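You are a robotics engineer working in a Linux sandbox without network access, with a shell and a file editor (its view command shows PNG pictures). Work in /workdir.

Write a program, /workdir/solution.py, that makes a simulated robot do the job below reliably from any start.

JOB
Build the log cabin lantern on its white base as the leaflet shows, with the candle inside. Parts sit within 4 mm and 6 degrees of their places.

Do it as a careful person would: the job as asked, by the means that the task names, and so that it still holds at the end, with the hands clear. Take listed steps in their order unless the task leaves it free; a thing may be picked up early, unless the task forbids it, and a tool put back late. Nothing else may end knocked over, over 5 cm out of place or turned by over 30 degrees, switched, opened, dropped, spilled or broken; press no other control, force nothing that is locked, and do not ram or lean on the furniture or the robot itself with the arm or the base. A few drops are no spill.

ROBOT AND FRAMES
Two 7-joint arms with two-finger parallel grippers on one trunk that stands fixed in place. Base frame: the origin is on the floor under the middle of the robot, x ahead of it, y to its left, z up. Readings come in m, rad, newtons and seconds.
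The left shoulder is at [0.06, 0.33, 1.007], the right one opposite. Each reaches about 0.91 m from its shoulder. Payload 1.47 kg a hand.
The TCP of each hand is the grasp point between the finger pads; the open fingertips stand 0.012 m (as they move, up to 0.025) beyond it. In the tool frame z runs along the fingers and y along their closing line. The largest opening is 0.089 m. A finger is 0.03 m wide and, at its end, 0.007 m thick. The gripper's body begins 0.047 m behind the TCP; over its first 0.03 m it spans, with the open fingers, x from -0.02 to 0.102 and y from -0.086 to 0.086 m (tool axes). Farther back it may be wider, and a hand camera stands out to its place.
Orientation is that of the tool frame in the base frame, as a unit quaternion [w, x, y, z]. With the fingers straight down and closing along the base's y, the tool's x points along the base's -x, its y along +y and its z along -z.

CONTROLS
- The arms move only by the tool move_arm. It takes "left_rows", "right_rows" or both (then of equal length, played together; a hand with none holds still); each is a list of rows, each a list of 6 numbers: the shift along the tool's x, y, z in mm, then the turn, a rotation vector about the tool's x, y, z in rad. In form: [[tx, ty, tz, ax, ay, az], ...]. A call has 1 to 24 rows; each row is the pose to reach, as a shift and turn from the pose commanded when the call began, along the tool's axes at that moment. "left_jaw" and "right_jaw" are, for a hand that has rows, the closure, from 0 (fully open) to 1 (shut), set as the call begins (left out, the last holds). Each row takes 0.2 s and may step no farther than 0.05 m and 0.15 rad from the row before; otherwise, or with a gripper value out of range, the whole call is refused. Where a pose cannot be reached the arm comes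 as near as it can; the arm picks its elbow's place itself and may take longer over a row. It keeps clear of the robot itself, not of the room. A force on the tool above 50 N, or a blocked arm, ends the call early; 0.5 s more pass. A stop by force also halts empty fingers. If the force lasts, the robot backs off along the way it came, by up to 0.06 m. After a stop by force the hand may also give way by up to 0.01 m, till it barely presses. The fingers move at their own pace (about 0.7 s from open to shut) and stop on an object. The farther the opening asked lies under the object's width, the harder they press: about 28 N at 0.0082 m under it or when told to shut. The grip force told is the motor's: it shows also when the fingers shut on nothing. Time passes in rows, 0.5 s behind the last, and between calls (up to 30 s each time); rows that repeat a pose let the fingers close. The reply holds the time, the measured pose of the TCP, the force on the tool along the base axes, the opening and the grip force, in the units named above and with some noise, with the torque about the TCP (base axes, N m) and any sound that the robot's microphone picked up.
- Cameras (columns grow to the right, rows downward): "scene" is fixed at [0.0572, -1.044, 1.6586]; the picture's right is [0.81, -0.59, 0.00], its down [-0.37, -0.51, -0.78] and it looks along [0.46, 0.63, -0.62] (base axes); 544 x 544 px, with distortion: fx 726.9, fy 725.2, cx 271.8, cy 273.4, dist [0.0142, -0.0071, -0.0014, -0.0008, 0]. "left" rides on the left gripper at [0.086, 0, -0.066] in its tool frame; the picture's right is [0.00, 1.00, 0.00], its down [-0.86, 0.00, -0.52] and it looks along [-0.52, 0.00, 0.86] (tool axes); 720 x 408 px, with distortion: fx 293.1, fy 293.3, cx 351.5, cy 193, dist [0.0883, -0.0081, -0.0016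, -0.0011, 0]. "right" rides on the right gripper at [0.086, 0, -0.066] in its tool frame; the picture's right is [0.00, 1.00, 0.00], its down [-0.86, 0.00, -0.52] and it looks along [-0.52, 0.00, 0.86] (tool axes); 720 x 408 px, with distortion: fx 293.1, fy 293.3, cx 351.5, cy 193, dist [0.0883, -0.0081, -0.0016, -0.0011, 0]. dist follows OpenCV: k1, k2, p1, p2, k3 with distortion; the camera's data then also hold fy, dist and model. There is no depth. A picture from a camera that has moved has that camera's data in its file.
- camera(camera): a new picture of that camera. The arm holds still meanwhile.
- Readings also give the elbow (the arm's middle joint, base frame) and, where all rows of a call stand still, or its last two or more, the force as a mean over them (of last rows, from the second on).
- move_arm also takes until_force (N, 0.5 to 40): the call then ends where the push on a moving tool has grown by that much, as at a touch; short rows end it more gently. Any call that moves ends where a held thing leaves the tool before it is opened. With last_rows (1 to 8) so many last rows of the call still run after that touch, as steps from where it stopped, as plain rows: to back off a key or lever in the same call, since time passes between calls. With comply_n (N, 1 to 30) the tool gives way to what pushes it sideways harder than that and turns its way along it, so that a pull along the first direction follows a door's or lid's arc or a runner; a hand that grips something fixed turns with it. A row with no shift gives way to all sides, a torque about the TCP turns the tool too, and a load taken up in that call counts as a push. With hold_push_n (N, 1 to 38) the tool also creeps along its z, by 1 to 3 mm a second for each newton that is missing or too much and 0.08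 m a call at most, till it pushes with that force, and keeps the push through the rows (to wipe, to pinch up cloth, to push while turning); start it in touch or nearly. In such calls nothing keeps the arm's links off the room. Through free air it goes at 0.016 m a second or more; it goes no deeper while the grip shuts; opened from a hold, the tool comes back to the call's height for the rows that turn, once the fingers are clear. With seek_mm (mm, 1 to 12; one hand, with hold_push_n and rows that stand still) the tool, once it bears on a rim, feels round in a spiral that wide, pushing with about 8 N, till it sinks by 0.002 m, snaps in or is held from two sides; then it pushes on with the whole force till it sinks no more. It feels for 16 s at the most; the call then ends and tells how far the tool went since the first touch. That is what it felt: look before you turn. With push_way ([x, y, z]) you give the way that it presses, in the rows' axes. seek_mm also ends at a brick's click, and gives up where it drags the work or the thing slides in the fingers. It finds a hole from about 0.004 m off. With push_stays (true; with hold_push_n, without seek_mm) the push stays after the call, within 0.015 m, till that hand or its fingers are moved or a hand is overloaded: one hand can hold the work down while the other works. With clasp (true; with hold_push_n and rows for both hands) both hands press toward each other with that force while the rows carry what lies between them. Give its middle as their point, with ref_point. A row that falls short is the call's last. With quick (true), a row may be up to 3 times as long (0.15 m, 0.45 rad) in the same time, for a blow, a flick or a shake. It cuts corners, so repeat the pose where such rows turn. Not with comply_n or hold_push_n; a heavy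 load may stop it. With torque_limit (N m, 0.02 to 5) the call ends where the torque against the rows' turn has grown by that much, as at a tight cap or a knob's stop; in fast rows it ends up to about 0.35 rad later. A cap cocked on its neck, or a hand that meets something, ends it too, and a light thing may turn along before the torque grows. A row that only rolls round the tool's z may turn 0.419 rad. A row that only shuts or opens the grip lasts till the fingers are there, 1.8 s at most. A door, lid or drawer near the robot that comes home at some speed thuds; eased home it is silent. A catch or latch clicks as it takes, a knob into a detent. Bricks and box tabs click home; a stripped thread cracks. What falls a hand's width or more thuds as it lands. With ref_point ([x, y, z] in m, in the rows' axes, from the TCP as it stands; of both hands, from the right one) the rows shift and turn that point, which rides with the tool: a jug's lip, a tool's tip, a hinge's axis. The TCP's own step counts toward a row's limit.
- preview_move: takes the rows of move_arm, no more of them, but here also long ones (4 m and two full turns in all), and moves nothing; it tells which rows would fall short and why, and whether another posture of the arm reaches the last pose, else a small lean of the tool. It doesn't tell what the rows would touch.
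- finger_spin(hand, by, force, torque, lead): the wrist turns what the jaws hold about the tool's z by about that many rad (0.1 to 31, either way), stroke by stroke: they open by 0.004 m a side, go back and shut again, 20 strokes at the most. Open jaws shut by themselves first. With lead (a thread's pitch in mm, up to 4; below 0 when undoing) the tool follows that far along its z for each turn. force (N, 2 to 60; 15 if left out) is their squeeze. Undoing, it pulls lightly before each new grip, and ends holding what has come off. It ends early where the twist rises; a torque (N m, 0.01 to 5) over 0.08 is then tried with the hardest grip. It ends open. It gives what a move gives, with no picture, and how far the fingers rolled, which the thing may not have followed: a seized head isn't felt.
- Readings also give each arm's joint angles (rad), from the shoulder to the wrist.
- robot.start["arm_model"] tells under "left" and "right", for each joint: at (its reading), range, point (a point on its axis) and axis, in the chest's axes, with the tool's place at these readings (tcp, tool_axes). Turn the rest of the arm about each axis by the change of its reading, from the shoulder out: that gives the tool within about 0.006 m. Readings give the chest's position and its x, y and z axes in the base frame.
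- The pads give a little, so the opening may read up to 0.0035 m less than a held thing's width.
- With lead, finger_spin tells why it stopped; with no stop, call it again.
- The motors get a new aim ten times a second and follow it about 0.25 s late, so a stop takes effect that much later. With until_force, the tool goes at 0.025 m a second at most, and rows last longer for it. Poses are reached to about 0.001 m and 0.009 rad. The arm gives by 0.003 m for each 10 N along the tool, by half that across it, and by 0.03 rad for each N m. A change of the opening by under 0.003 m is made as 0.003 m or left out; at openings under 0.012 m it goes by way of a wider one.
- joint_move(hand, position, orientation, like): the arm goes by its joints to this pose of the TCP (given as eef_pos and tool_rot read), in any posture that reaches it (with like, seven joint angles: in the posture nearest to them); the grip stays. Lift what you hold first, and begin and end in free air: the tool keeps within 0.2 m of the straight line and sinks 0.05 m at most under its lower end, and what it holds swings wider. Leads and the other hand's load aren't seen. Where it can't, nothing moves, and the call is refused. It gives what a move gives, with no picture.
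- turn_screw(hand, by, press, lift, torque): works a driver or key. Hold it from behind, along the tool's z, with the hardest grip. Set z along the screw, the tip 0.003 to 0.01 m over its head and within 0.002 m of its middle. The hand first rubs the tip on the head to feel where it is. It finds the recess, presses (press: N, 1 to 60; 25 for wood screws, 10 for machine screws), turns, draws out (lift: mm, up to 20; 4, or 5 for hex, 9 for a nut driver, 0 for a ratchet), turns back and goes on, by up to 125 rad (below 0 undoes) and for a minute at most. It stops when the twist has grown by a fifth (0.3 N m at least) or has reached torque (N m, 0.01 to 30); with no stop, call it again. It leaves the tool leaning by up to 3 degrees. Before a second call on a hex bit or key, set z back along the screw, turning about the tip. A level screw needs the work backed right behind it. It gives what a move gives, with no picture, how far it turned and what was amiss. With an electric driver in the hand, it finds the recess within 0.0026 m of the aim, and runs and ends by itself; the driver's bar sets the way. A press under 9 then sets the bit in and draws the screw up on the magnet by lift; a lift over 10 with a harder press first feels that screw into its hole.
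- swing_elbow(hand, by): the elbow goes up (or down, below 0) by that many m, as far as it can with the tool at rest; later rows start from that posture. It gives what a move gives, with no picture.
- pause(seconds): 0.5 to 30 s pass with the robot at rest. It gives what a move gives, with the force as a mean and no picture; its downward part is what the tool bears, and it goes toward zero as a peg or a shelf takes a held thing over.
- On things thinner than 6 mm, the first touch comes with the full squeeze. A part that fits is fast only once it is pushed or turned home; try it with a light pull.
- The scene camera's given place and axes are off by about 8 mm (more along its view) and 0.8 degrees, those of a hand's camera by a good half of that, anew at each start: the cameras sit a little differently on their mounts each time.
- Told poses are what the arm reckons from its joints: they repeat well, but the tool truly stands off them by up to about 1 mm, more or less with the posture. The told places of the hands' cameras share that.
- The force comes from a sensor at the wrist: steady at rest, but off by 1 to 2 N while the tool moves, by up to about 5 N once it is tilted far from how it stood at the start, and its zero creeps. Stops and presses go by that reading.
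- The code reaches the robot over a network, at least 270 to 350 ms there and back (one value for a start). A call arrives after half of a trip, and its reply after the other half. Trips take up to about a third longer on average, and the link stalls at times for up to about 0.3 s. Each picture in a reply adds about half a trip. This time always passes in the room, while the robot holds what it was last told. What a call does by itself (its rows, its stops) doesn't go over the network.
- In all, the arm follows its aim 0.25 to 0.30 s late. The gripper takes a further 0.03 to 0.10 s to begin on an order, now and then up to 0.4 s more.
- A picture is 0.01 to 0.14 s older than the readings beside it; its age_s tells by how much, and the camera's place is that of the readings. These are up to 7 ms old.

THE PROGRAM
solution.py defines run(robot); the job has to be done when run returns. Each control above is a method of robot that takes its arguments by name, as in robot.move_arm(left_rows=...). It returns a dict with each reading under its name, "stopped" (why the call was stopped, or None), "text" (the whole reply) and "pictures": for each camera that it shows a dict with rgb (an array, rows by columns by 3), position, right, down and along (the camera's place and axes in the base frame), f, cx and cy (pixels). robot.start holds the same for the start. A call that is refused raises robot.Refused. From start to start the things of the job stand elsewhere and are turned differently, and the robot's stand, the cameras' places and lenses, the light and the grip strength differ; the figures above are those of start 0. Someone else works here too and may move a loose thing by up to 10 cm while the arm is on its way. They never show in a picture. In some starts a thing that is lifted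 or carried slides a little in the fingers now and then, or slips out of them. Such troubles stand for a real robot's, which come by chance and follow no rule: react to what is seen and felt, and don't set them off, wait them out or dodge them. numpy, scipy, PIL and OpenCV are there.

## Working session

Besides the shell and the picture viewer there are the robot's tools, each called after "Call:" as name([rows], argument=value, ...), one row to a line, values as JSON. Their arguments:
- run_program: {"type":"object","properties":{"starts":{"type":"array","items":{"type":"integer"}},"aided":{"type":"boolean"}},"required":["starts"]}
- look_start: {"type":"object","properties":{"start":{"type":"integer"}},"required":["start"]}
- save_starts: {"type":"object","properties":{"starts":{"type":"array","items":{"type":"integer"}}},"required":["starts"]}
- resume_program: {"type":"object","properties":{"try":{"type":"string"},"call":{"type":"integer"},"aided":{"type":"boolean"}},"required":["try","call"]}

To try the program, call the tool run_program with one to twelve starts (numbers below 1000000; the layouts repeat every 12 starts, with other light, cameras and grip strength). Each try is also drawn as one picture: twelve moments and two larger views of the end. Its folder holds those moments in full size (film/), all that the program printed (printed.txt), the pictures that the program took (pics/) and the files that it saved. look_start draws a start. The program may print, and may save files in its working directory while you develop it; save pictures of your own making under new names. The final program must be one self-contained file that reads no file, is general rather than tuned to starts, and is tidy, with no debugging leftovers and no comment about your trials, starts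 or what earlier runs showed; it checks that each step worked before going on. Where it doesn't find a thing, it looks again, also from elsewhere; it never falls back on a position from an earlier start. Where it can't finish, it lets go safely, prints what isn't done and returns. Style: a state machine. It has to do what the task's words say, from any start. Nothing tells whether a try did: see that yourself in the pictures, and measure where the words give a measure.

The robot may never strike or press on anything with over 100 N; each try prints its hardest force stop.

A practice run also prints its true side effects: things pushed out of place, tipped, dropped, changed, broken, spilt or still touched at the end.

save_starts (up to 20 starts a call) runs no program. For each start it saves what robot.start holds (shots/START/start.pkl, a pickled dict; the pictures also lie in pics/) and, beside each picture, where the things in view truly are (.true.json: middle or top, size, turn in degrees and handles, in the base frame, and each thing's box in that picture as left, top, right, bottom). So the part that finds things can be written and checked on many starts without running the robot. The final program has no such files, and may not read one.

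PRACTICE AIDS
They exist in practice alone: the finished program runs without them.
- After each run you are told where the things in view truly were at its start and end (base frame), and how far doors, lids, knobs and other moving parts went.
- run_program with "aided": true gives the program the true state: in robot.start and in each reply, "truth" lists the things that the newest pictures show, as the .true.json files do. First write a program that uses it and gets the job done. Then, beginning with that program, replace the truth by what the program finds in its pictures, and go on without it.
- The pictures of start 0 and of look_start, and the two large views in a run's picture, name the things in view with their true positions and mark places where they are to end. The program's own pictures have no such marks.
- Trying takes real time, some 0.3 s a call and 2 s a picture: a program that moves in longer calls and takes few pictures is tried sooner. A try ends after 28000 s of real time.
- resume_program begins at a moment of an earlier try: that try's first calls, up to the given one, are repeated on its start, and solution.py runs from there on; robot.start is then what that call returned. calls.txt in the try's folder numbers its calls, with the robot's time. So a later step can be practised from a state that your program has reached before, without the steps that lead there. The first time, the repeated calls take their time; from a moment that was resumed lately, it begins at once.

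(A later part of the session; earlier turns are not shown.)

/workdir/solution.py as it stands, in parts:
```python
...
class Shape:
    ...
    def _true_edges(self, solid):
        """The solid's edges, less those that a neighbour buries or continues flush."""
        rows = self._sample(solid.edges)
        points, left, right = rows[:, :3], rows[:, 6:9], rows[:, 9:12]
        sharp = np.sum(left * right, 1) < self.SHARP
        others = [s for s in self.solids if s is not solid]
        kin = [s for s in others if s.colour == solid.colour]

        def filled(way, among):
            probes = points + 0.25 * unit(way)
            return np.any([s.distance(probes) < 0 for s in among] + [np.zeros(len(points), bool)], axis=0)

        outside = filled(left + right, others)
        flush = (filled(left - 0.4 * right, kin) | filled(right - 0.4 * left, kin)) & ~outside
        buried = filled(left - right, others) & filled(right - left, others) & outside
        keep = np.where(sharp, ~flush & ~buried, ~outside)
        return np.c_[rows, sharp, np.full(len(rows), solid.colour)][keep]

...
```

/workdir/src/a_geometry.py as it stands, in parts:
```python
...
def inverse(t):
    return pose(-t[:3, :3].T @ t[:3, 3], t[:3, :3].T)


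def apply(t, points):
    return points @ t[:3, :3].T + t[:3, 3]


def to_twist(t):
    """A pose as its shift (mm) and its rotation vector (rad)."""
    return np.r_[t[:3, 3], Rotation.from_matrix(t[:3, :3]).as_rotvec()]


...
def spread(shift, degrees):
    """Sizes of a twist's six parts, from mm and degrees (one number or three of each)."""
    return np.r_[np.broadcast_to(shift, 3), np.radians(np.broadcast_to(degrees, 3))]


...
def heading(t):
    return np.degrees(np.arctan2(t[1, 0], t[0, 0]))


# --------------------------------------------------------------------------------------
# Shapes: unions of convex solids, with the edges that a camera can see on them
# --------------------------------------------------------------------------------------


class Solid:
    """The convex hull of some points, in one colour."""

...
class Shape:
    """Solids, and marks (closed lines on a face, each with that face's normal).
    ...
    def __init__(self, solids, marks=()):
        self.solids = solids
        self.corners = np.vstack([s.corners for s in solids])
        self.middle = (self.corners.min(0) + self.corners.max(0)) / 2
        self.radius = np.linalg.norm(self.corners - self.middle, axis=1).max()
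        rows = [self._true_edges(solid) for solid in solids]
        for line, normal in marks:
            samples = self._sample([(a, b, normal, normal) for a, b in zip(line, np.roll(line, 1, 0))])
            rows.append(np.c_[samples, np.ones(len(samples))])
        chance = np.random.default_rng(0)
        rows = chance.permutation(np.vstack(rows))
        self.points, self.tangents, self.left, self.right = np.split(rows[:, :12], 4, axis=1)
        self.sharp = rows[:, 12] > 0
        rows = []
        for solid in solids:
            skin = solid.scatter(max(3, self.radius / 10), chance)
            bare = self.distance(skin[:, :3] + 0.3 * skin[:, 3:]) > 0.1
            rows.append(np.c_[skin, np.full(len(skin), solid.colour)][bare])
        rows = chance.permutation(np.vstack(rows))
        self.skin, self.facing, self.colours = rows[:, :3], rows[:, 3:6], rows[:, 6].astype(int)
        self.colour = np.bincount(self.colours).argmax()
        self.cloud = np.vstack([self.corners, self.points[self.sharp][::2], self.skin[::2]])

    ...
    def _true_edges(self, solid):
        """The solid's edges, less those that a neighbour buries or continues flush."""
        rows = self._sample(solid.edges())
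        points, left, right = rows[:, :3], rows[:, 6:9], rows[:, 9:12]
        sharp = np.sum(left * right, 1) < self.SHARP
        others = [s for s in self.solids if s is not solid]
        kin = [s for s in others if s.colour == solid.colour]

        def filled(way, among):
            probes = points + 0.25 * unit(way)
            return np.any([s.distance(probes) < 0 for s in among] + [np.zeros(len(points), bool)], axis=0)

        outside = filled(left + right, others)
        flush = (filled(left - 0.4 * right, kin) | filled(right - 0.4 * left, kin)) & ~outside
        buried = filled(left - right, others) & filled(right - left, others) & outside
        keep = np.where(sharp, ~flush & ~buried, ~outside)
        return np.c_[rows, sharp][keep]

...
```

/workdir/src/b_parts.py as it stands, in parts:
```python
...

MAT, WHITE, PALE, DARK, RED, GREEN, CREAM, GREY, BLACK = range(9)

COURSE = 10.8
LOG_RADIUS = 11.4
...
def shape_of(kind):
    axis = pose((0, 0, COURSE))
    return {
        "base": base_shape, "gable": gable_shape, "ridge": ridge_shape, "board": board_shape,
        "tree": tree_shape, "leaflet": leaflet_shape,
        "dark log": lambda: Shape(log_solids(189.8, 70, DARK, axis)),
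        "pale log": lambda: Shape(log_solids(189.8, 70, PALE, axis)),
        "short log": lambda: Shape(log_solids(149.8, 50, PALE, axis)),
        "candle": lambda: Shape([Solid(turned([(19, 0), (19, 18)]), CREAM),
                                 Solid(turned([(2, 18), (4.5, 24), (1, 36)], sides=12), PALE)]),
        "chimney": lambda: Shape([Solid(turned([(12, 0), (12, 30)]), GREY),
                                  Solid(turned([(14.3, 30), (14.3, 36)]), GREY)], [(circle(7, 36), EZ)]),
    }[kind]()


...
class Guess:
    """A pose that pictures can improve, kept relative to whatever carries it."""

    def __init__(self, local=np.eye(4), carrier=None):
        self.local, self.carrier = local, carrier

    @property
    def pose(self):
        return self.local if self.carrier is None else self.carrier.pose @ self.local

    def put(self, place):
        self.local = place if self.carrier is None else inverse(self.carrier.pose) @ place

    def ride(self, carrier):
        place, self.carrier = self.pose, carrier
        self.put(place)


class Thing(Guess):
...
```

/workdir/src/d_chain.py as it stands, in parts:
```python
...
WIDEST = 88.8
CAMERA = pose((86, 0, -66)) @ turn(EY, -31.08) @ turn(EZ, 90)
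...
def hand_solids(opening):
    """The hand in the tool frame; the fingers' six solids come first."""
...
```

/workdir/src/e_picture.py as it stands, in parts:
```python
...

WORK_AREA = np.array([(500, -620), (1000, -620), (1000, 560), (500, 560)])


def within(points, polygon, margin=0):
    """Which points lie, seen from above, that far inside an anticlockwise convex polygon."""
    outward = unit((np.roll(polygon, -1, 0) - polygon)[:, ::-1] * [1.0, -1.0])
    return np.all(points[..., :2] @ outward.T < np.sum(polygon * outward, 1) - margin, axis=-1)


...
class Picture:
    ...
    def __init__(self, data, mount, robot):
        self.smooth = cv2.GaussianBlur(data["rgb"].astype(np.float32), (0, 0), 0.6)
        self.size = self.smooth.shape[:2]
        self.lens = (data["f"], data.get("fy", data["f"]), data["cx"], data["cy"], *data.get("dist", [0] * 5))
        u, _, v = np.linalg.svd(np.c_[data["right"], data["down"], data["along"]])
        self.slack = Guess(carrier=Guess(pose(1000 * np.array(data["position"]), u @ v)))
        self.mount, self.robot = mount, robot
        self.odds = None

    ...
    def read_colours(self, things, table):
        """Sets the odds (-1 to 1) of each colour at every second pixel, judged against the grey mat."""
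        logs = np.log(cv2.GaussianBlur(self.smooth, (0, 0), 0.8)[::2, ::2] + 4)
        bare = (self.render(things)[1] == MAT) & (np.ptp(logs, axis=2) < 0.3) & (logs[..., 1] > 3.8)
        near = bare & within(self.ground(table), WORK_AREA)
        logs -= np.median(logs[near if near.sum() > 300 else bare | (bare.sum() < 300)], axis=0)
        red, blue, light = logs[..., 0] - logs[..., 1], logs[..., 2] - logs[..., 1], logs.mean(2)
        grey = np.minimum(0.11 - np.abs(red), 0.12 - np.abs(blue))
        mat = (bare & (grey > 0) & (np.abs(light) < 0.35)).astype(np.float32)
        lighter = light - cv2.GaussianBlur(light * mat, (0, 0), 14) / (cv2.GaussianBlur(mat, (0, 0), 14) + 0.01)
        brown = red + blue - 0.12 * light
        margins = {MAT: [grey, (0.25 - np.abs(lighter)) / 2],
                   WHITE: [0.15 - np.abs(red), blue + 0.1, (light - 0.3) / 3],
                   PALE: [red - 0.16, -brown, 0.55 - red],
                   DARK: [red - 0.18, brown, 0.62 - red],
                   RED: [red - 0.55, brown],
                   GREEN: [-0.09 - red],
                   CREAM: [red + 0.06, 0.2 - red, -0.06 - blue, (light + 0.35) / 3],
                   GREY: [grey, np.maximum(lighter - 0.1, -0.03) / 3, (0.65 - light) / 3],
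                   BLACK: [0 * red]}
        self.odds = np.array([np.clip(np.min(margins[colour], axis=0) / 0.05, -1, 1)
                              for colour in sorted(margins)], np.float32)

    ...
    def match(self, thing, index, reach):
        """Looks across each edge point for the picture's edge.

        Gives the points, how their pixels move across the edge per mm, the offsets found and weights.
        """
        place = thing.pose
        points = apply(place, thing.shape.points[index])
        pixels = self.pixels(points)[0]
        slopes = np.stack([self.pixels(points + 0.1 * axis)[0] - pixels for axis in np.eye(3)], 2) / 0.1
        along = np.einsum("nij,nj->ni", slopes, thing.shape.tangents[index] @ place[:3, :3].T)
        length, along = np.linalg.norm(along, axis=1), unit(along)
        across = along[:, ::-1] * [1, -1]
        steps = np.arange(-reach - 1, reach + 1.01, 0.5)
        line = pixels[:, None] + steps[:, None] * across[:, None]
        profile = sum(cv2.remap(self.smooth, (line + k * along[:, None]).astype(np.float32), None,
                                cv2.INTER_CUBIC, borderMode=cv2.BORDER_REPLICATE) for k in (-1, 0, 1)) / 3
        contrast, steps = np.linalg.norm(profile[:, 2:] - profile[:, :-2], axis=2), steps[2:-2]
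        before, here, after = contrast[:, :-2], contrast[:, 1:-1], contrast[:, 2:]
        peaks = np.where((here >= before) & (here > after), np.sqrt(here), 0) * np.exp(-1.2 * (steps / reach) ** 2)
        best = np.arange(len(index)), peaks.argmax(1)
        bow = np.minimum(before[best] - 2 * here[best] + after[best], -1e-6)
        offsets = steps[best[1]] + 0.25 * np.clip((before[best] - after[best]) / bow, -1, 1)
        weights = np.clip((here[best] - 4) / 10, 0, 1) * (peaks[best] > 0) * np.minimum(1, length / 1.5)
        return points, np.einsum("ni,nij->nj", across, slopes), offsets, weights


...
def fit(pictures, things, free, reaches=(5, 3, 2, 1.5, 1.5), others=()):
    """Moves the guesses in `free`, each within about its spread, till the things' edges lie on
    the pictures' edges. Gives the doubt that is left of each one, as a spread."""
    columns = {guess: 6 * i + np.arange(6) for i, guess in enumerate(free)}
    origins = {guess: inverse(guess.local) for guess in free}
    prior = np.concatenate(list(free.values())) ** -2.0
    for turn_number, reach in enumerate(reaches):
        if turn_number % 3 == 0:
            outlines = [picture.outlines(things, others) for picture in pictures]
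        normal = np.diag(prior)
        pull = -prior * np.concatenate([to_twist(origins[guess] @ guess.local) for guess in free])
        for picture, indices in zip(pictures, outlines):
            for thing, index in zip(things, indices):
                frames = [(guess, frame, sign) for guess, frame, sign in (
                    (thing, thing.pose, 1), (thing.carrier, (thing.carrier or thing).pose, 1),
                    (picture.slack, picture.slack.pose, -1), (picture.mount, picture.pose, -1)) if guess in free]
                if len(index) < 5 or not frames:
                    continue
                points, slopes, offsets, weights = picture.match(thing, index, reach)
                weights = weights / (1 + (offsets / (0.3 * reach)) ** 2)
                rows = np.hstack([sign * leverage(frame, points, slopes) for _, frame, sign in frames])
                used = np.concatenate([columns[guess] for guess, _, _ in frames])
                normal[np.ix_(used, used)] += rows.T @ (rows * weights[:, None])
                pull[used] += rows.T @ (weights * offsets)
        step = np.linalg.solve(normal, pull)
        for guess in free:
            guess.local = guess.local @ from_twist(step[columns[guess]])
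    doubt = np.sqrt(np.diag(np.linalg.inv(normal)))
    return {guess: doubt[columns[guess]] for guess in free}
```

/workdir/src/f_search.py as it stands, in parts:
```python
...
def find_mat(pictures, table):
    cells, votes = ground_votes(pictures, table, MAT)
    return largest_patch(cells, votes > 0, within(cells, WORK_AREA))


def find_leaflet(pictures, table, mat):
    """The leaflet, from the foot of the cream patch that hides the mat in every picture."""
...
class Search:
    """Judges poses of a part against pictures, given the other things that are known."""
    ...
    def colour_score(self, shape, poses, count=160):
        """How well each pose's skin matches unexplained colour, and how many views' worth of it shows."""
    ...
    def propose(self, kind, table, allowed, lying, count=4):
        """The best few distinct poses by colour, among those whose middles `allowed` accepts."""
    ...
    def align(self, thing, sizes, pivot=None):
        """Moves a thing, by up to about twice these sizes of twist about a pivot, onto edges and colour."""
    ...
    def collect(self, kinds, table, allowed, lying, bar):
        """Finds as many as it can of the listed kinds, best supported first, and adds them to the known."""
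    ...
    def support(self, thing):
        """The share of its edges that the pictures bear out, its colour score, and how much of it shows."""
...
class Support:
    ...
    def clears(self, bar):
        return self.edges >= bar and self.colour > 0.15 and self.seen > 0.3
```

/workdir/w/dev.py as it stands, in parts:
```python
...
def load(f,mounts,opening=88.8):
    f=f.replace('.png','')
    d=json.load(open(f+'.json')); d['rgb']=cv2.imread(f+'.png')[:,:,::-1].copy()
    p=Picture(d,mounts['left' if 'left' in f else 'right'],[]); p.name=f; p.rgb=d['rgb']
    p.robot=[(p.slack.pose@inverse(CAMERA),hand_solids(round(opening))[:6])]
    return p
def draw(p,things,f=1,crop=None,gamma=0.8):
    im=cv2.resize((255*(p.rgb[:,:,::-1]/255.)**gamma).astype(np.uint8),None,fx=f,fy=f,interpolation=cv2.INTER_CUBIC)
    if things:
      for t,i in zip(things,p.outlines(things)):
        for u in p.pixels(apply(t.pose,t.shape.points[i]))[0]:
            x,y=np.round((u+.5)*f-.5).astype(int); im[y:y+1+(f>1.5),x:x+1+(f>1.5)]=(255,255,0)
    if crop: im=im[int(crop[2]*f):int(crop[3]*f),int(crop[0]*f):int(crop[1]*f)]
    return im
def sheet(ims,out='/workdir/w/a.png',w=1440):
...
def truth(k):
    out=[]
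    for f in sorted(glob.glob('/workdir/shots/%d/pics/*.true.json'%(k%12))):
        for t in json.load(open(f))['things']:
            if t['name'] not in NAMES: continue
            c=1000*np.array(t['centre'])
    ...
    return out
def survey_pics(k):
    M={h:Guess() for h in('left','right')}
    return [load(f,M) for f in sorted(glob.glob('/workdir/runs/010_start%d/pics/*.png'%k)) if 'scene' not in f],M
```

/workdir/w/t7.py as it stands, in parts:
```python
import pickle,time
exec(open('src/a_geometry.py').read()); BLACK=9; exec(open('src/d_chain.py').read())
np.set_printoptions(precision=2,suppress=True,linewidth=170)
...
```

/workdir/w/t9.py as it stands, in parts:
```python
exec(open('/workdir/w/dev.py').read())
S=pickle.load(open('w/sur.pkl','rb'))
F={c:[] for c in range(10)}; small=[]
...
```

View /workdir/w/a.png

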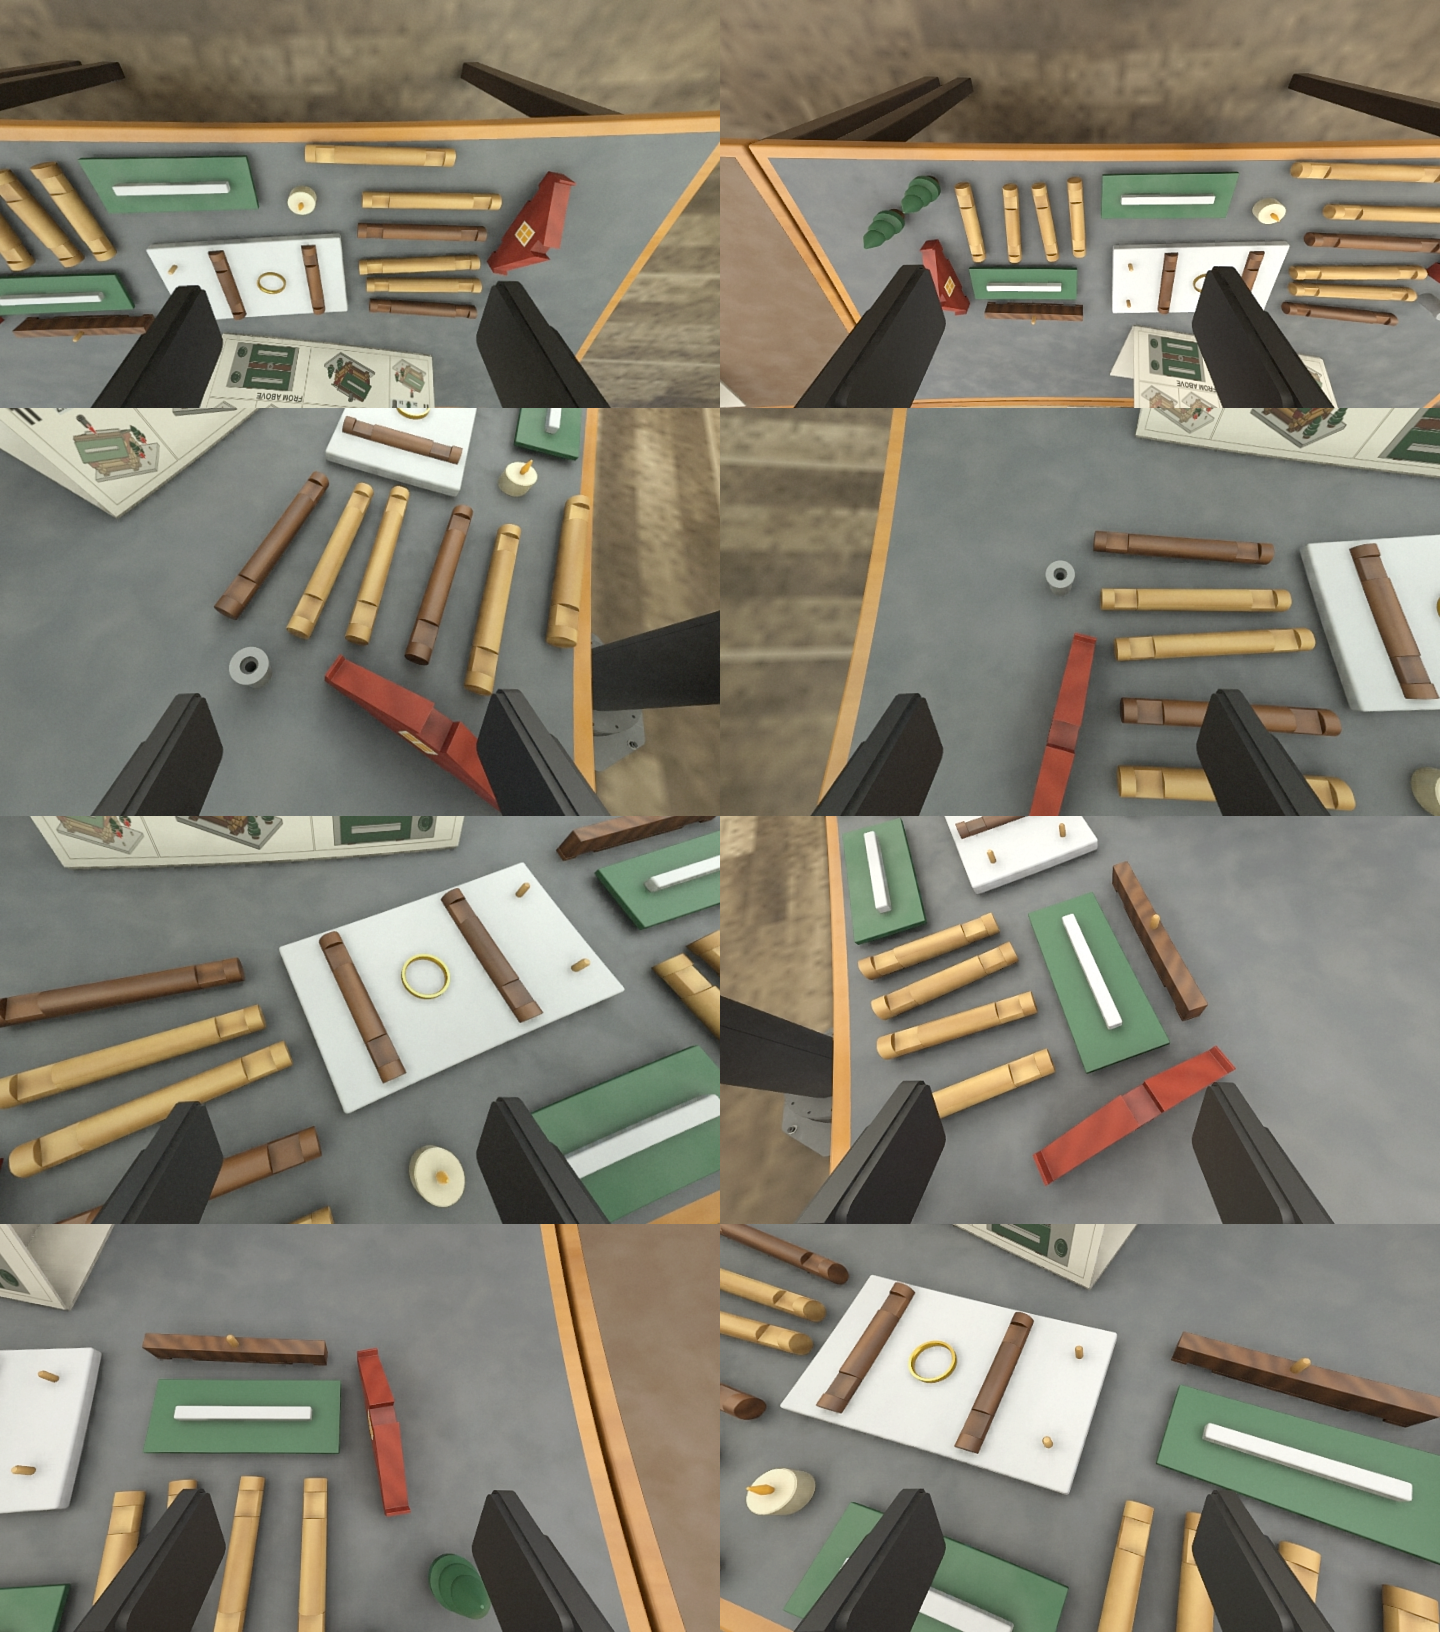

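```bash
cd /workdir && python3 - <<'E'
import re
s=open('src/b_parts.py').read()
s=s.replace('''    """A pose that pictures can improve, kept relative to whatever carries it."""

    def __init__(self, local=np.eye(4), carrier=None):
        self.local, self.carrier = local, carrier
''','''    """A pose that pictures can improve, kept relative to whatever carries it.

    With `nominal`, each fit draws it toward that value instead of toward its last one.
    """

    def __init__(self, local=np.eye(4), carrier=None, nominal=None):
        self.local, self.carrier, self.nominal = local, carrier, nominal
''')
open('src/b_parts.py','w').write(s)
s=open('src/e_picture.py').read()
s=s.replace('''self.slack = Guess(carrier=Guess(pose(1000 * np.array(data["position"]), u @ v)))''','''self.slack = Guess(carrier=Guess(pose(1000 * np.array(data["position"]), u @ v)), nominal=np.eye(4))''')
s=s.replace('''origins = {guess: inverse(guess.local) for guess in free}''','''origins = {guess: inverse(guess.local if guess.nominal is None else guess.nominal) for guess in free}''')
open('src/e_picture.py','w').write(s)
E
cat > w/t10.py <<'E'
exec(open('/workdir/w/dev.py').read())
S=pickle.load(open('w/sur.pkl','rb')); ims=[]; out={}
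def calerr(m,M): return [np.abs(to_twist(inverse(m[h])@M[h].local)*[1,1,1,57,57,57]).max().round(1) for h in M]
for k in map(int,sys.argv[1:]):
    t0=time.process_time()
    V,M=survey_pics(k); m,sl,bs=S[k]
    for v in V: v.read_colours([],740)
    mat=find_mat(V,740); T=truth(k); ok=lambda x:within(x,mat)
    base=Thing('base',Search(V,[]).propose('base',740,ok,'upright',1)[0])
    used=[]
    for v in V:
        se=Search([v],[]); c=Thing('base',base.pose)
        if se.colour_score(c.shape,c.pose[None])[1][0]<.45: continue
        se.align(c,spread(5,1)); fit([v],[c],{c:spread(3,.5)},(6,4,3,2))
        su=se.support(c)
        if su.clears(.5):
            v.slack.put(base.pose@inverse(c.pose)@v.slack.pose); used.append(v)
        print('%.2f'%su.edges,end=' ')
    free={m:spread(4,.5) for m in M.values()}; free[base]=spread((8,8,.3),(.05,.05,3))
    free.update({v.slack:spread(.5,.06) for v in V}); fit(used,[base],free,(2,3,2,2,1.5))
    leaf=find_leaflet(V,740,mat); l0=leaf.pose
    se=Search(V,[base]); c=np.array([l0@pose((0,y,0)) for y in range(-200,201,4)])
    leaf.put(c[se.colour_score(leaf.shape,c,2500)[0].argmax()])
    fit(V,[leaf],{leaf:spread((10,10,.1),(.1,.1,3))},(12,8,5,4,3))
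    se=Search(V,[base,leaf])
    print(k,'cal',*calerr(m,M),'leaf',l0[:2,3].round(),round(heading(l0)),leaf.pose[:2,3].round(),round(heading(leaf.pose)),'t%.1f'%(time.process_time()-t0),end=' ')
    kinds=['board','board','gable','gable','ridge','dark log','dark log']+['pale log']*4+['short log']*4+['tree','tree','candle','chimney']
    for bar in(.6,.55,.5,.45):
        for t in se.collect(kinds,740,ok,'upright',bar): kinds.remove(t.kind)
        print('left',len(kinds),end=' ')
        B=[t for t in se.known if t is not leaf]
        free.update({b:spread((2,2,.1),(.05,.05,2)) for b in B})
        if bar==.6 or not kinds: fit(V,B,free,(4,3,2,1.5)); se=Search(V,se.known)
        if not kinds or kinds==['chimney']: break
    e=[min([np.linalg.norm(o.pose[:3,3]-t.pose[:3,3]) for t in B if o.kind==t.kind]+[999]) for o in T]
    su=[Search(V,[o for o in se.known if o is not t]).support(t) for t in B if t.kind=='chimney']
    print(kinds,'maxerr %.1f t%.1f'%(max(e),time.process_time()-t0),*calerr(m,M),*['%.2f %.2f %.1f'%(s.edges,s.colour,s.seen) for s in su])
    ims+=[draw(V[i],se.known)[:204] for i in(3,)]
    out[k]=({h:M[h].local for h in M},[v.slack.local for v in V],[(b.kind,b.pose) for b in se.known],mat)
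sheet(ims); pickle.dump(out,open('w/sur_%s.pkl'%sys.argv[1],'wb'))
E
sed -i "s/M={h:Guess() for h in('left','right')}/M={h:Guess(nominal=np.eye(4)) for h in('left','right')}/" w/dev.py
export OMP_NUM_THREADS=1 OPENBLAS_NUM_THREADS=1; python3 w/t10.py 12 13 14 15 16 17 > w/o1.txt & python3 w/t10.py 18 19 20 21 22 23 > w/o2.txt; wait; cat w/o1.txt w/o2.txt
```

```text
0.38 0.43 0.30 0.51 0.34 12 cal 2.6 5.0 leaf [876.  80.] 6 [879.  74.] 7 t2.1 left 18 left 18 left 18 left 18 ['board', 'board', 'gable', 'gable', 'ridge', 'dark log', 'dark log', 'pale log', 'pale log', 'pale log', 'pale log', 'short log', 'short log', 'short log', 'short log', 'tree', 'candle', 'chimney'] maxerr 999.0 t30.7 3.3 7.7
0.30 0.48 0.93 0.64 0.88 13 cal 1.0 1.1 leaf [936. 228.] -14 [933. 223.] -14 t1.8 left 9 left 2 left 2 left 2 ['short log', 'chimney'] maxerr 60.6 t17.7 0.4 0.4
0.55 0.52 0.86 0.67 0.92 14 cal 1.9 0.8 leaf [878. 248.] 9 [876. 247.] 9 t1.6 left 6 left 2 left 1 ['chimney'] maxerr 1.7 t15.2 0.3 0.3
0.58 0.28 0.67 0.94 0.55 0.84 15 cal 1.1 1.2 leaf [924.  58.] -12 [928.  65.] -14 t1.8 left 11 left 4 left 2 left 1 ['chimney'] maxerr 2.0 t19.9 0.2 0.6
0.35 0.37 0.69 0.51 0.73 16 cal 1.9 2.5 leaf [946. 126.] 11 [944. 117.] 11 t1.6 left 19 left 15 left 7 left 4 ['gable', 'pale log', 'tree', 'chimney'] maxerr 912.1 t28.6 2.4 2.7
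0.49 0.69 0.93 0.49 0.36 17 cal 4.6 2.7 leaf [904. 140.] 7 [907. 135.] 8 t1.7 left 18 left 18 left 17 left 15 ['board', 'board', 'gable', 'gable', 'ridge', 'dark log', 'pale log', 'pale log', 'pale log', 'short log', 'short log', 'short log', 'short log', 'tree', 'chimney'] maxerr 999.0 t32.2 4.8 3.4
0.35 0.42 0.19 0.54 18 cal 10.3 2.4 leaf [930.  64.] -11 [937. 100.] -12 t1.8 left 17 left 13 left 13 left 10 ['gable', 'dark log', 'dark log', 'pale log', 'pale log', 'pale log', 'short log', 'short log', 'short log', 'chimney'] maxerr 999.0 t26.5 8.7 0.3
0.60 0.52 0.91 0.71 0.83 0.91 19 cal 2.1 1.3 leaf [920.  74.] 16 [921.  71.] 15 t1.8 left 7 left 2 left 0 [] maxerr 2.0 t17.6 0.1 0.4 0.74 0.16 3.4
0.46 0.50 0.89 0.62 0.88 20 cal 3.1 3.3 leaf [928. 246.] 2 [929. 191.] 3 t1.7 left 19 left 15 left 12 left 8 ['board', 'pale log', 'pale log', 'short log', 'short log', 'tree', 'tree', 'chimney'] maxerr 334.8 t27.9 1.2 2.4
0.41 0.54 0.92 0.61 0.89 21 cal 2.1 0.5 leaf [966.  26.] -5 [966.  29.] -5 t1.7 left 16 left 7 left 2 left 1 ['chimney'] maxerr 1.0 t19.0 1.1 0.1
0.58 0.54 0.65 0.93 0.68 0.91 22 cal 0.9 0.1 leaf [896. 128.] 5 [891. 121.] 5 t1.7 left 7 left 1 ['chimney'] maxerr 1.1 t14.4 0.1 0.2
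0.46 0.73 0.89 0.56 0.91 23 cal 1.5 1.2 leaf [952.  70.] -4 [951.  80.] -4 t1.8 left 12 left 2 left 1 ['chimney'] maxerr 1.3 t16.9 0.4 0.4
```

```bash
cd /workdir && python3 - <<'E'
s=open('src/a_geometry.py').read()
s=s.replace('''            rows.append(np.c_[samples, np.ones(len(samples))])
''','''            rows.append(np.c_[samples, np.ones(len(samples)), np.full(len(samples), BLACK)])
''')
s=s.replace('''        self.sharp = rows[:, 12] > 0
''','''        self.sharp, self.edge_colours = rows[:, 12] > 0, rows[:, 13].astype(int)
''')
s=s.replace('''        return np.c_[rows, sharp][keep]''','''        return np.c_[rows, sharp, np.full(len(rows), solid.colour)][keep]''')
s=s.replace('''# Shapes: unions of convex solids, with the edges that a camera can see on them
# --------------------------------------------------------------------------------------

''','''# Shapes: unions of convex solids, with the edges that a camera can see on them
# --------------------------------------------------------------------------------------

MAT, WHITE, PALE, DARK, RED, GREEN, CREAM, GREY, BLACK = range(9)

''')
open('src/a_geometry.py','w').write(s)
s=open('src/b_parts.py').read()
s=s.replace('''MAT, WHITE, PALE, DARK, RED, GREEN, CREAM, GREY, BLACK = range(9)

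''','')
open('src/b_parts.py','w').write(s)
s=open('src/e_picture.py').read()
old=s[s.index('        profile = sum(cv2.remap(self.smooth'):s.index('        before, here, after =')]
new='''        if reach > WIDE_REACH:
            contrast = self._colour_drops(thing, index, line, slopes)
        else:
            profile = sum(cv2.remap(self.smooth, (line + k * along[:, None]).astype(np.float32), None,
                                    cv2.INTER_CUBIC, borderMode=cv2.BORDER_REPLICATE) for k in (-1, 0, 1)) / 3
            contrast = np.linalg.norm(profile[:, 2:] - profile[:, :-2], axis=2)[:, :]
        steps = steps[2:-2]
'''
s=s.replace(old,new.replace('[:, :]',''))
s=s.replace('''        across = along[:, ::-1] * [1, -1]
''','''        across = along[:, ::-1] * [1, -1]
        slopes = np.einsum("ni,nij->nj", across, slopes)
''')
s=s.replace('''        return points, np.einsum("ni,nij->nj", across, slopes), offsets, weights
''','''        return points, slopes, offsets, weights

    def _colour_drops(self, thing, index, line, slopes):
        """Along lines across a thing's contour: how sharply its own colour ends there, going outward."""
        shape, into = thing.shape, inverse(thing.pose)
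        way = apply(into, self.pose[:3, 3]) - shape.points[index]
        contour = np.sum(way * shape.left[index], 1) * np.sum(way * shape.right[index], 1) < 0
        outward = np.sign(np.sum(slopes @ into[:3, :3].T * (shape.left + shape.right)[index], 1)) * contour
        u, v = np.clip(line / 2 + 0.5, 0, np.array(self.odds.shape[:0:-1]) - 1).astype(int).transpose(2, 0, 1)
        odds = ndimage.gaussian_filter1d(self.odds[shape.edge_colours[index, None], v, u], 4, axis=1)
        return np.maximum(60 * outward[:, None] * (odds[:, :-2] - odds[:, 2:]), 0)
''')
s=s.replace('''WORK_AREA = np.array([(500, -620), (1000, -620), (1000, 560), (500, 560)])
''','''WORK_AREA = np.array([(500, -620), (1000, -620), (1000, 560), (500, 560)])
WIDE_REACH = 7  # pixels; farther than this, edges are sought by colour instead of by contrast
''')
open('src/e_picture.py','w').write(s)
s=open('w/t10.py').read()
a=s.index('    used=[]'); b=s.index('    leaf=find_leaflet')
s=s[:a]+'''    free={m:spread(4,.5) for m in M.values()}; free[base]=spread((8,8,.3),(.05,.05,3))
    fit(V,[base],free,(30,30,24,20,16,12,8)); print(*calerr(m,M),end=' ')
    free.update({v.slack:spread(.5,.06) for v in V}); fit(V,[base],free,(5,4,3,2,1.5))
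'''+s[b:]
open('w/t10.py','w').write(s)
E
export OMP_NUM_THREADS=1 OPENBLAS_NUM_THREADS=1; python3 w/t10.py 12 13 14 15 16 17 > w/o1.txt & python3 w/t10.py 18 19 20 21 22 23 > w/o2.txt; wait; cat w/o1.txt w/o2.txt
```

```text
6.6 5.2 12 cal 5.2 4.7 leaf [882.  76.] 8 [880.  69.] 8 t2.0 left 18 left 18 left 18 left 15 ['board', 'board', 'gable', 'gable', 'ridge', 'dark log', 'pale log', 'pale log', 'pale log', 'short log', 'short log', 'short log', 'tree', 'candle', 'chimney'] maxerr 999.0 t33.0 5.1 4.7
6.4 5.1 13 cal 4.1 4.6 leaf [938. 222.] -14 [936. 220.] -14 t1.7 left 18 left 16 left 9 left 6 ['board', 'gable', 'short log', 'short log', 'short log', 'chimney'] maxerr 909.7 t28.7 2.2 2.4
6.1 2.9 14 cal 3.9 2.4 leaf [880. 250.] 9 [880. 238.] 8 t1.6 left 16 left 12 left 10 left 5 ['board', 'dark log', 'short log', 'short log', 'chimney'] maxerr 314.7 t28.2 2.5 1.7
7.3 5.3 15 cal 4.6 4.4 leaf [934.  62.] -11 [932.  66.] -14 t1.6 left 19 left 19 left 18 left 17 ['board', 'board', 'gable', 'gable', 'ridge', 'dark log', 'pale log', 'pale log', 'pale log', 'short log', 'short log', 'short log', 'short log', 'tree', 'tree', 'candle', 'chimney'] maxerr 999.0 t32.8 4.8 4.2
5.4 6.0 16 cal 2.7 4.0 leaf [944. 128.] 10 [937. 119.] 10 t1.6 left 19 left 18 left 18 left 16 ['board', 'gable', 'ridge', 'dark log', 'pale log', 'pale log', 'pale log', 'pale log', 'short log', 'short log', 'short log', 'short log', 'tree', 'tree', 'candle', 'chimney'] maxerr 999.0 t31.9 2.1 3.8
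4.7 5.7 17 cal 2.0 4.7 leaf [902. 144.] 8 [903. 139.] 8 t1.8 left 16 left 12 left 9 left 9 ['board', 'board', 'ridge', 'short log', 'short log', 'short log', 'short log', 'tree', 'chimney'] maxerr 999.0 t29.2 1.8 4.8
6.1 5.0 18 cal 3.0 5.0 leaf [934.  98.] -12 [936.  95.] -12 t2.0 left 18 left 17 left 17 left 15 ['board', 'gable', 'ridge', 'dark log', 'dark log', 'pale log', 'pale log', 'pale log', 'pale log', 'short log', 'short log', 'short log', 'short log', 'tree', 'chimney'] maxerr 999.0 t31.6 2.7 4.4
7.4 5.5 19 cal 7.2 6.4 leaf [910. 128.] 13 [924.  72.] 14 t1.7 left 19 left 19 left 17 left 13 ['board', 'board', 'gable', 'dark log', 'pale log', 'pale log', 'short log', 'short log', 'short log', 'short log', 'tree', 'candle', 'chimney'] maxerr 999.0 t32.8 7.2 6.4
5.4 6.8 20 cal 5.7 5.0 leaf [938. 188.] 4 [934. 183.] 3 t1.7 left 19 left 18 left 18 left 18 ['board', 'board', 'gable', 'gable', 'ridge', 'dark log', 'dark log', 'pale log', 'pale log', 'pale log', 'pale log', 'short log', 'short log', 'short log', 'short log', 'tree', 'candle', 'chimney'] maxerr 999.0 t33.0 6.0 5.1
5.9 4.3 21 cal 2.8 3.4 leaf [968.  32.] -6 [969.  29.] -6 t1.7 left 19 left 17 left 16 left 14 ['board', 'board', 'gable', 'ridge', 'dark log', 'dark log', 'pale log', 'short log', 'short log', 'short log', 'short log', 'tree', 'candle', 'chimney'] maxerr 999.0 t30.8 1.9 3.0
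7.6 7.7 22 cal 5.3 5.1 leaf [896. 128.] 5 [895. 120.] 6 t1.8 left 19 left 19 left 17 left 16 ['board', 'board', 'gable', 'ridge', 'dark log', 'dark log', 'pale log', 'pale log', 'pale log', 'pale log', 'short log', 'short log', 'short log', 'short log', 'tree', 'chimney'] maxerr 999.0 t30.8 5.5 5.1
5.4 6.4 23 cal 4.9 4.8 leaf [958. 108.] -5 [956.  80.] -4 t1.7 left 18 left 18 left 18 left 18 ['board', 'board', 'gable', 'gable', 'ridge', 'dark log', 'dark log', 'pale log', 'pale log', 'pale log', 'pale log', 'short log', 'short log', 'short log', 'short log', 'tree', 'candle', 'chimney'] maxerr 999.0 t31.7 4.5 4.2
```

```bash
cd /workdir && cat > w/t11.py <<'E'
exec(open('/workdir/w/dev.py').read())
S=pickle.load(open('w/sur.pkl','rb')); ims=[]
def calerr(m,M): return [(to_twist(inverse(m[h])@M[h].local)*[1,1,1,57,57,57]).round(1) for h in M]
for k in map(int,sys.argv[1:]):
    V,M=survey_pics(k); m,sl,bs=S[k]
    for v in V: v.read_colours([],740)
    mat=find_mat(V,740); T=truth(k); ok=lambda x:within(x,mat)
    base=Thing('base',Search(V,[]).propose('base',740,ok,'upright',1)[0])
    free={m:spread(4,.5) for m in M.values()}; free[base]=spread((8,8,.3),(.05,.05,3))
    fit(V,[base],free,(30,30,24,20,16,12,8)); print(*calerr(m,M))
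    for v in V[2],V[4],V[7]:
        ims.append(draw(v,[base]))
        v.rgb=cv2.resize((127+127*v.odds[[DARK,WHITE,MAT]]).transpose(1,2,0).astype(np.uint8),None,fx=2,fy=2)
        ims.append(draw(v,[base]))
sheet(ims)
E
python3 w/t11.py 22
```

```text
[-1.4 -7.6 -1.8 -0.7  0.1 -0.1] [ 1.6 -7.7 -1.7 -0.7 -0.1  0.2]
```

View /workdir/w/a.png

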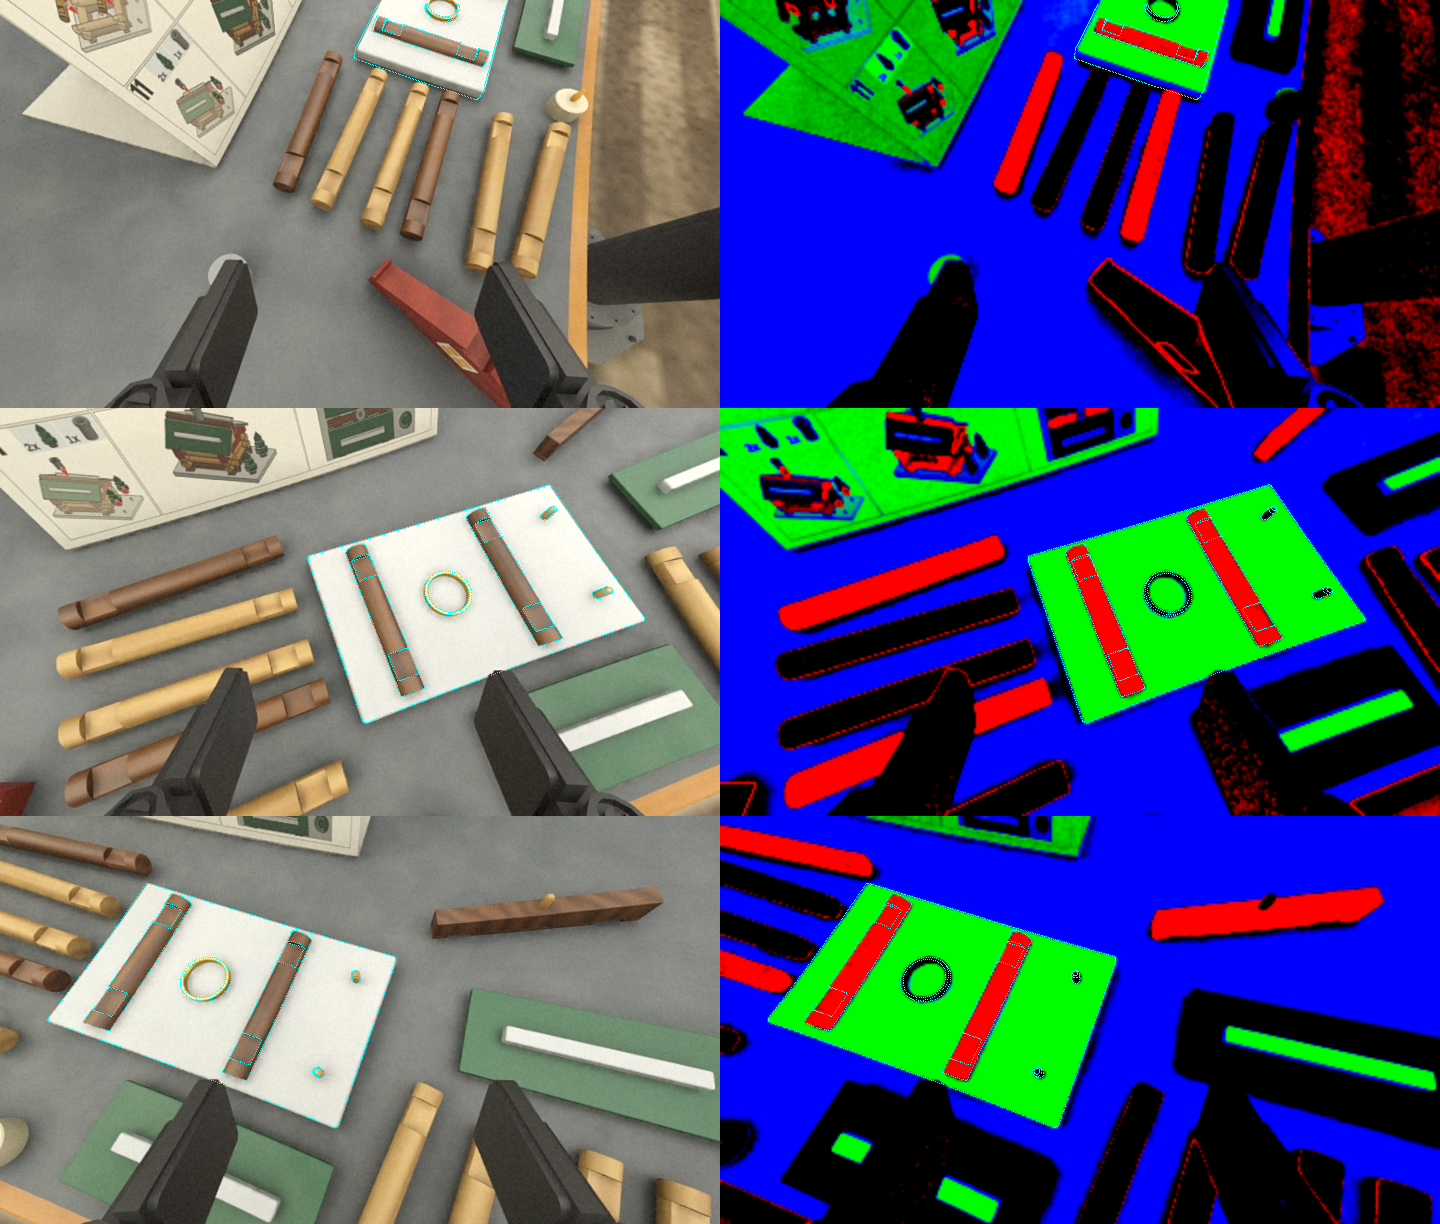

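```bash
cd /workdir && python3 - <<'E'
s=open('src/e_picture.py').read()
s=s.replace("BLACK: [0 * red]}","BLACK: [(-0.6 - light) / 3]}")
open('src/e_picture.py','w').write(s)
s=open('src/b_parts.py').read()
s=s.replace('''"tree": tree_shape, "leaflet": leaflet_shape,
''','''"tree": tree_shape, "leaflet": leaflet_shape,
        "fingers": lambda: Shape(hand_solids(WIDEST)[:2]),
''')
open('src/b_parts.py','w').write(s)
E
cat > w/t11.py <<'E'
exec(open('/workdir/w/dev.py').read())
S=pickle.load(open('w/sur.pkl','rb')); ims=[]
def calerr(m,M): return [(to_twist(inverse(m[h])@M[h].local)*[1,1,1,57,57,57]).round(1) for h in M]
E=[]
for k in map(int,sys.argv[1:]):
    V,M=survey_pics(k); m,sl,bs=S[k]
    for v in V: v.read_colours([],740)
    for h,i in(('left',(2,3,4)),('right',(5,6,7))):
      for j in i[1:2]:
        v=V[j]; F=Thing('fingers',v.robot[0][0]); v.robot=[]
        fit([v],[F],{M[h]:spread(4,.5)},(40,30,20,12,8,4,3))
        d=to_twist(CAMERA@m[h]@inverse(M[h].local)@inverse(CAMERA))*[1,1,1,57,57,57]; E.append(d)
        if k<14: ims.append(draw(v,[F],2,(100,620,230,408)))
    print(*calerr(m,M),E[-2],E[-1])
print(np.mean(E,0),np.std(E,0))
sheet(ims)
E
python3 w/t11.py 12 13 14 15 16 17 18 19 20 21 22 23
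```

```text
[-1.2  2.1  0.   1.3  0.5 -0.1] [-0.5  1.3  1.9  1.2 -0.1 -0.1] [ 0.25  0.28 -0.9   0.37 -1.32  0.3 ] [ 0.71  0.7  -2.76 -0.18 -1.18  0.04]
[-1.1  2.2 -0.3  1.2  0.4  0.1] [ 1.4  2.3  0.6  1.5 -0.8 -0. ] [ 0.34  0.52 -0.36  0.38 -1.17  0.11] [ 0.56 -0.01 -1.63 -0.68 -1.5  -0.39]
[-1.1  1.8  0.1  1.1  0.5 -0. ] [ 2.2  1.9  1.2  1.4 -0.9  0.2] [ 0.36  0.21 -0.79  0.45 -1.08  0.26] [ 0.67 -0.34 -2.21 -0.68 -1.38 -0.67]
[-3.4  1.9 -0.7  1.2  1.4 -0.3] [ 0.4  0.6  2.5  0.7 -0.2  0.1] [ 0.04  0.63 -0.38  1.07 -1.19  1.01] [ 0.89  0.03 -3.01 -0.16 -0.74 -0.16]
[ 0.6  2.3  0.1  1.5 -0.3  0.1] [-0.3  3.   1.1  1.9 -0.1 -0.1] [ 0.22 -0.05 -1.19 -0.23 -1.52 -0.22] [ 0.98  0.48 -2.23 -0.12 -1.91 -0.01]
[-1.   2.7  0.2  1.6  0.3  0. ] [-1.4  1.8  1.3  1.1  0.4 -0.1] [ 0.34  0.47 -1.34  0.24 -1.62  0.12] [ 0.93  0.52 -1.96  0.33 -1.12  0.31]
[-2.2  1.2  0.9  0.9  0.6 -0. ] [-1.3  2.5  0.8  1.5  0.3  0. ] [ 0.56  1.34 -1.55  0.46 -0.93  0.33] [ 0.99  0.83 -1.59  0.27 -1.5   0.11]
[-2.   3.5 -0.5  1.8  0.9  0.1] [ 4.5  3.5 -2.8  1.6 -0.9  2.4] [ 0.57  0.38 -0.63  0.85 -1.81  0.39] [-0.16 -1.42  1.91  0.4  -1.55 -2.51]
[-0.8  1.7  0.1  1.2  0.3  0.1] [-1.2  1.2  0.8  0.9  0.3 -0.1] [ 0.1   0.39 -0.98  0.26 -1.15  0.07] [ 0.42  0.56 -1.47  0.23 -0.94  0.27]
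[-1.2  2.4 -0.5  1.5  0.6 -0. ] [-0.9  1.1  1.5  0.9  0.1 -0.1] [-0.03  0.13 -0.66  0.45 -1.47  0.32] [ 0.71  0.63 -2.04  0.07 -0.92  0.13]
[ 0.5  2.6  0.3  1.5 -0.2  0.2] [ 0.8  3.1  0.9  2.  -0.5  0.1] [ 0.62  0.1  -1.21 -0.07 -1.46 -0.31] [ 0.94  0.13 -2.1  -0.4  -2.01 -0.32]
[-0.   3.  -0.6  1.8  0.1  0.1] [-1.5  0.8  0.   1.   0.5 -0.2] [ 0.26  0.04 -0.71  0.12 -1.81 -0.06] [-0.47  0.49 -1.22  0.29 -1.03  0.41]
[ 0.45  0.29 -1.29  0.16 -1.35 -0.02] [0.38 0.49 0.97 0.41 0.33 0.62]
```

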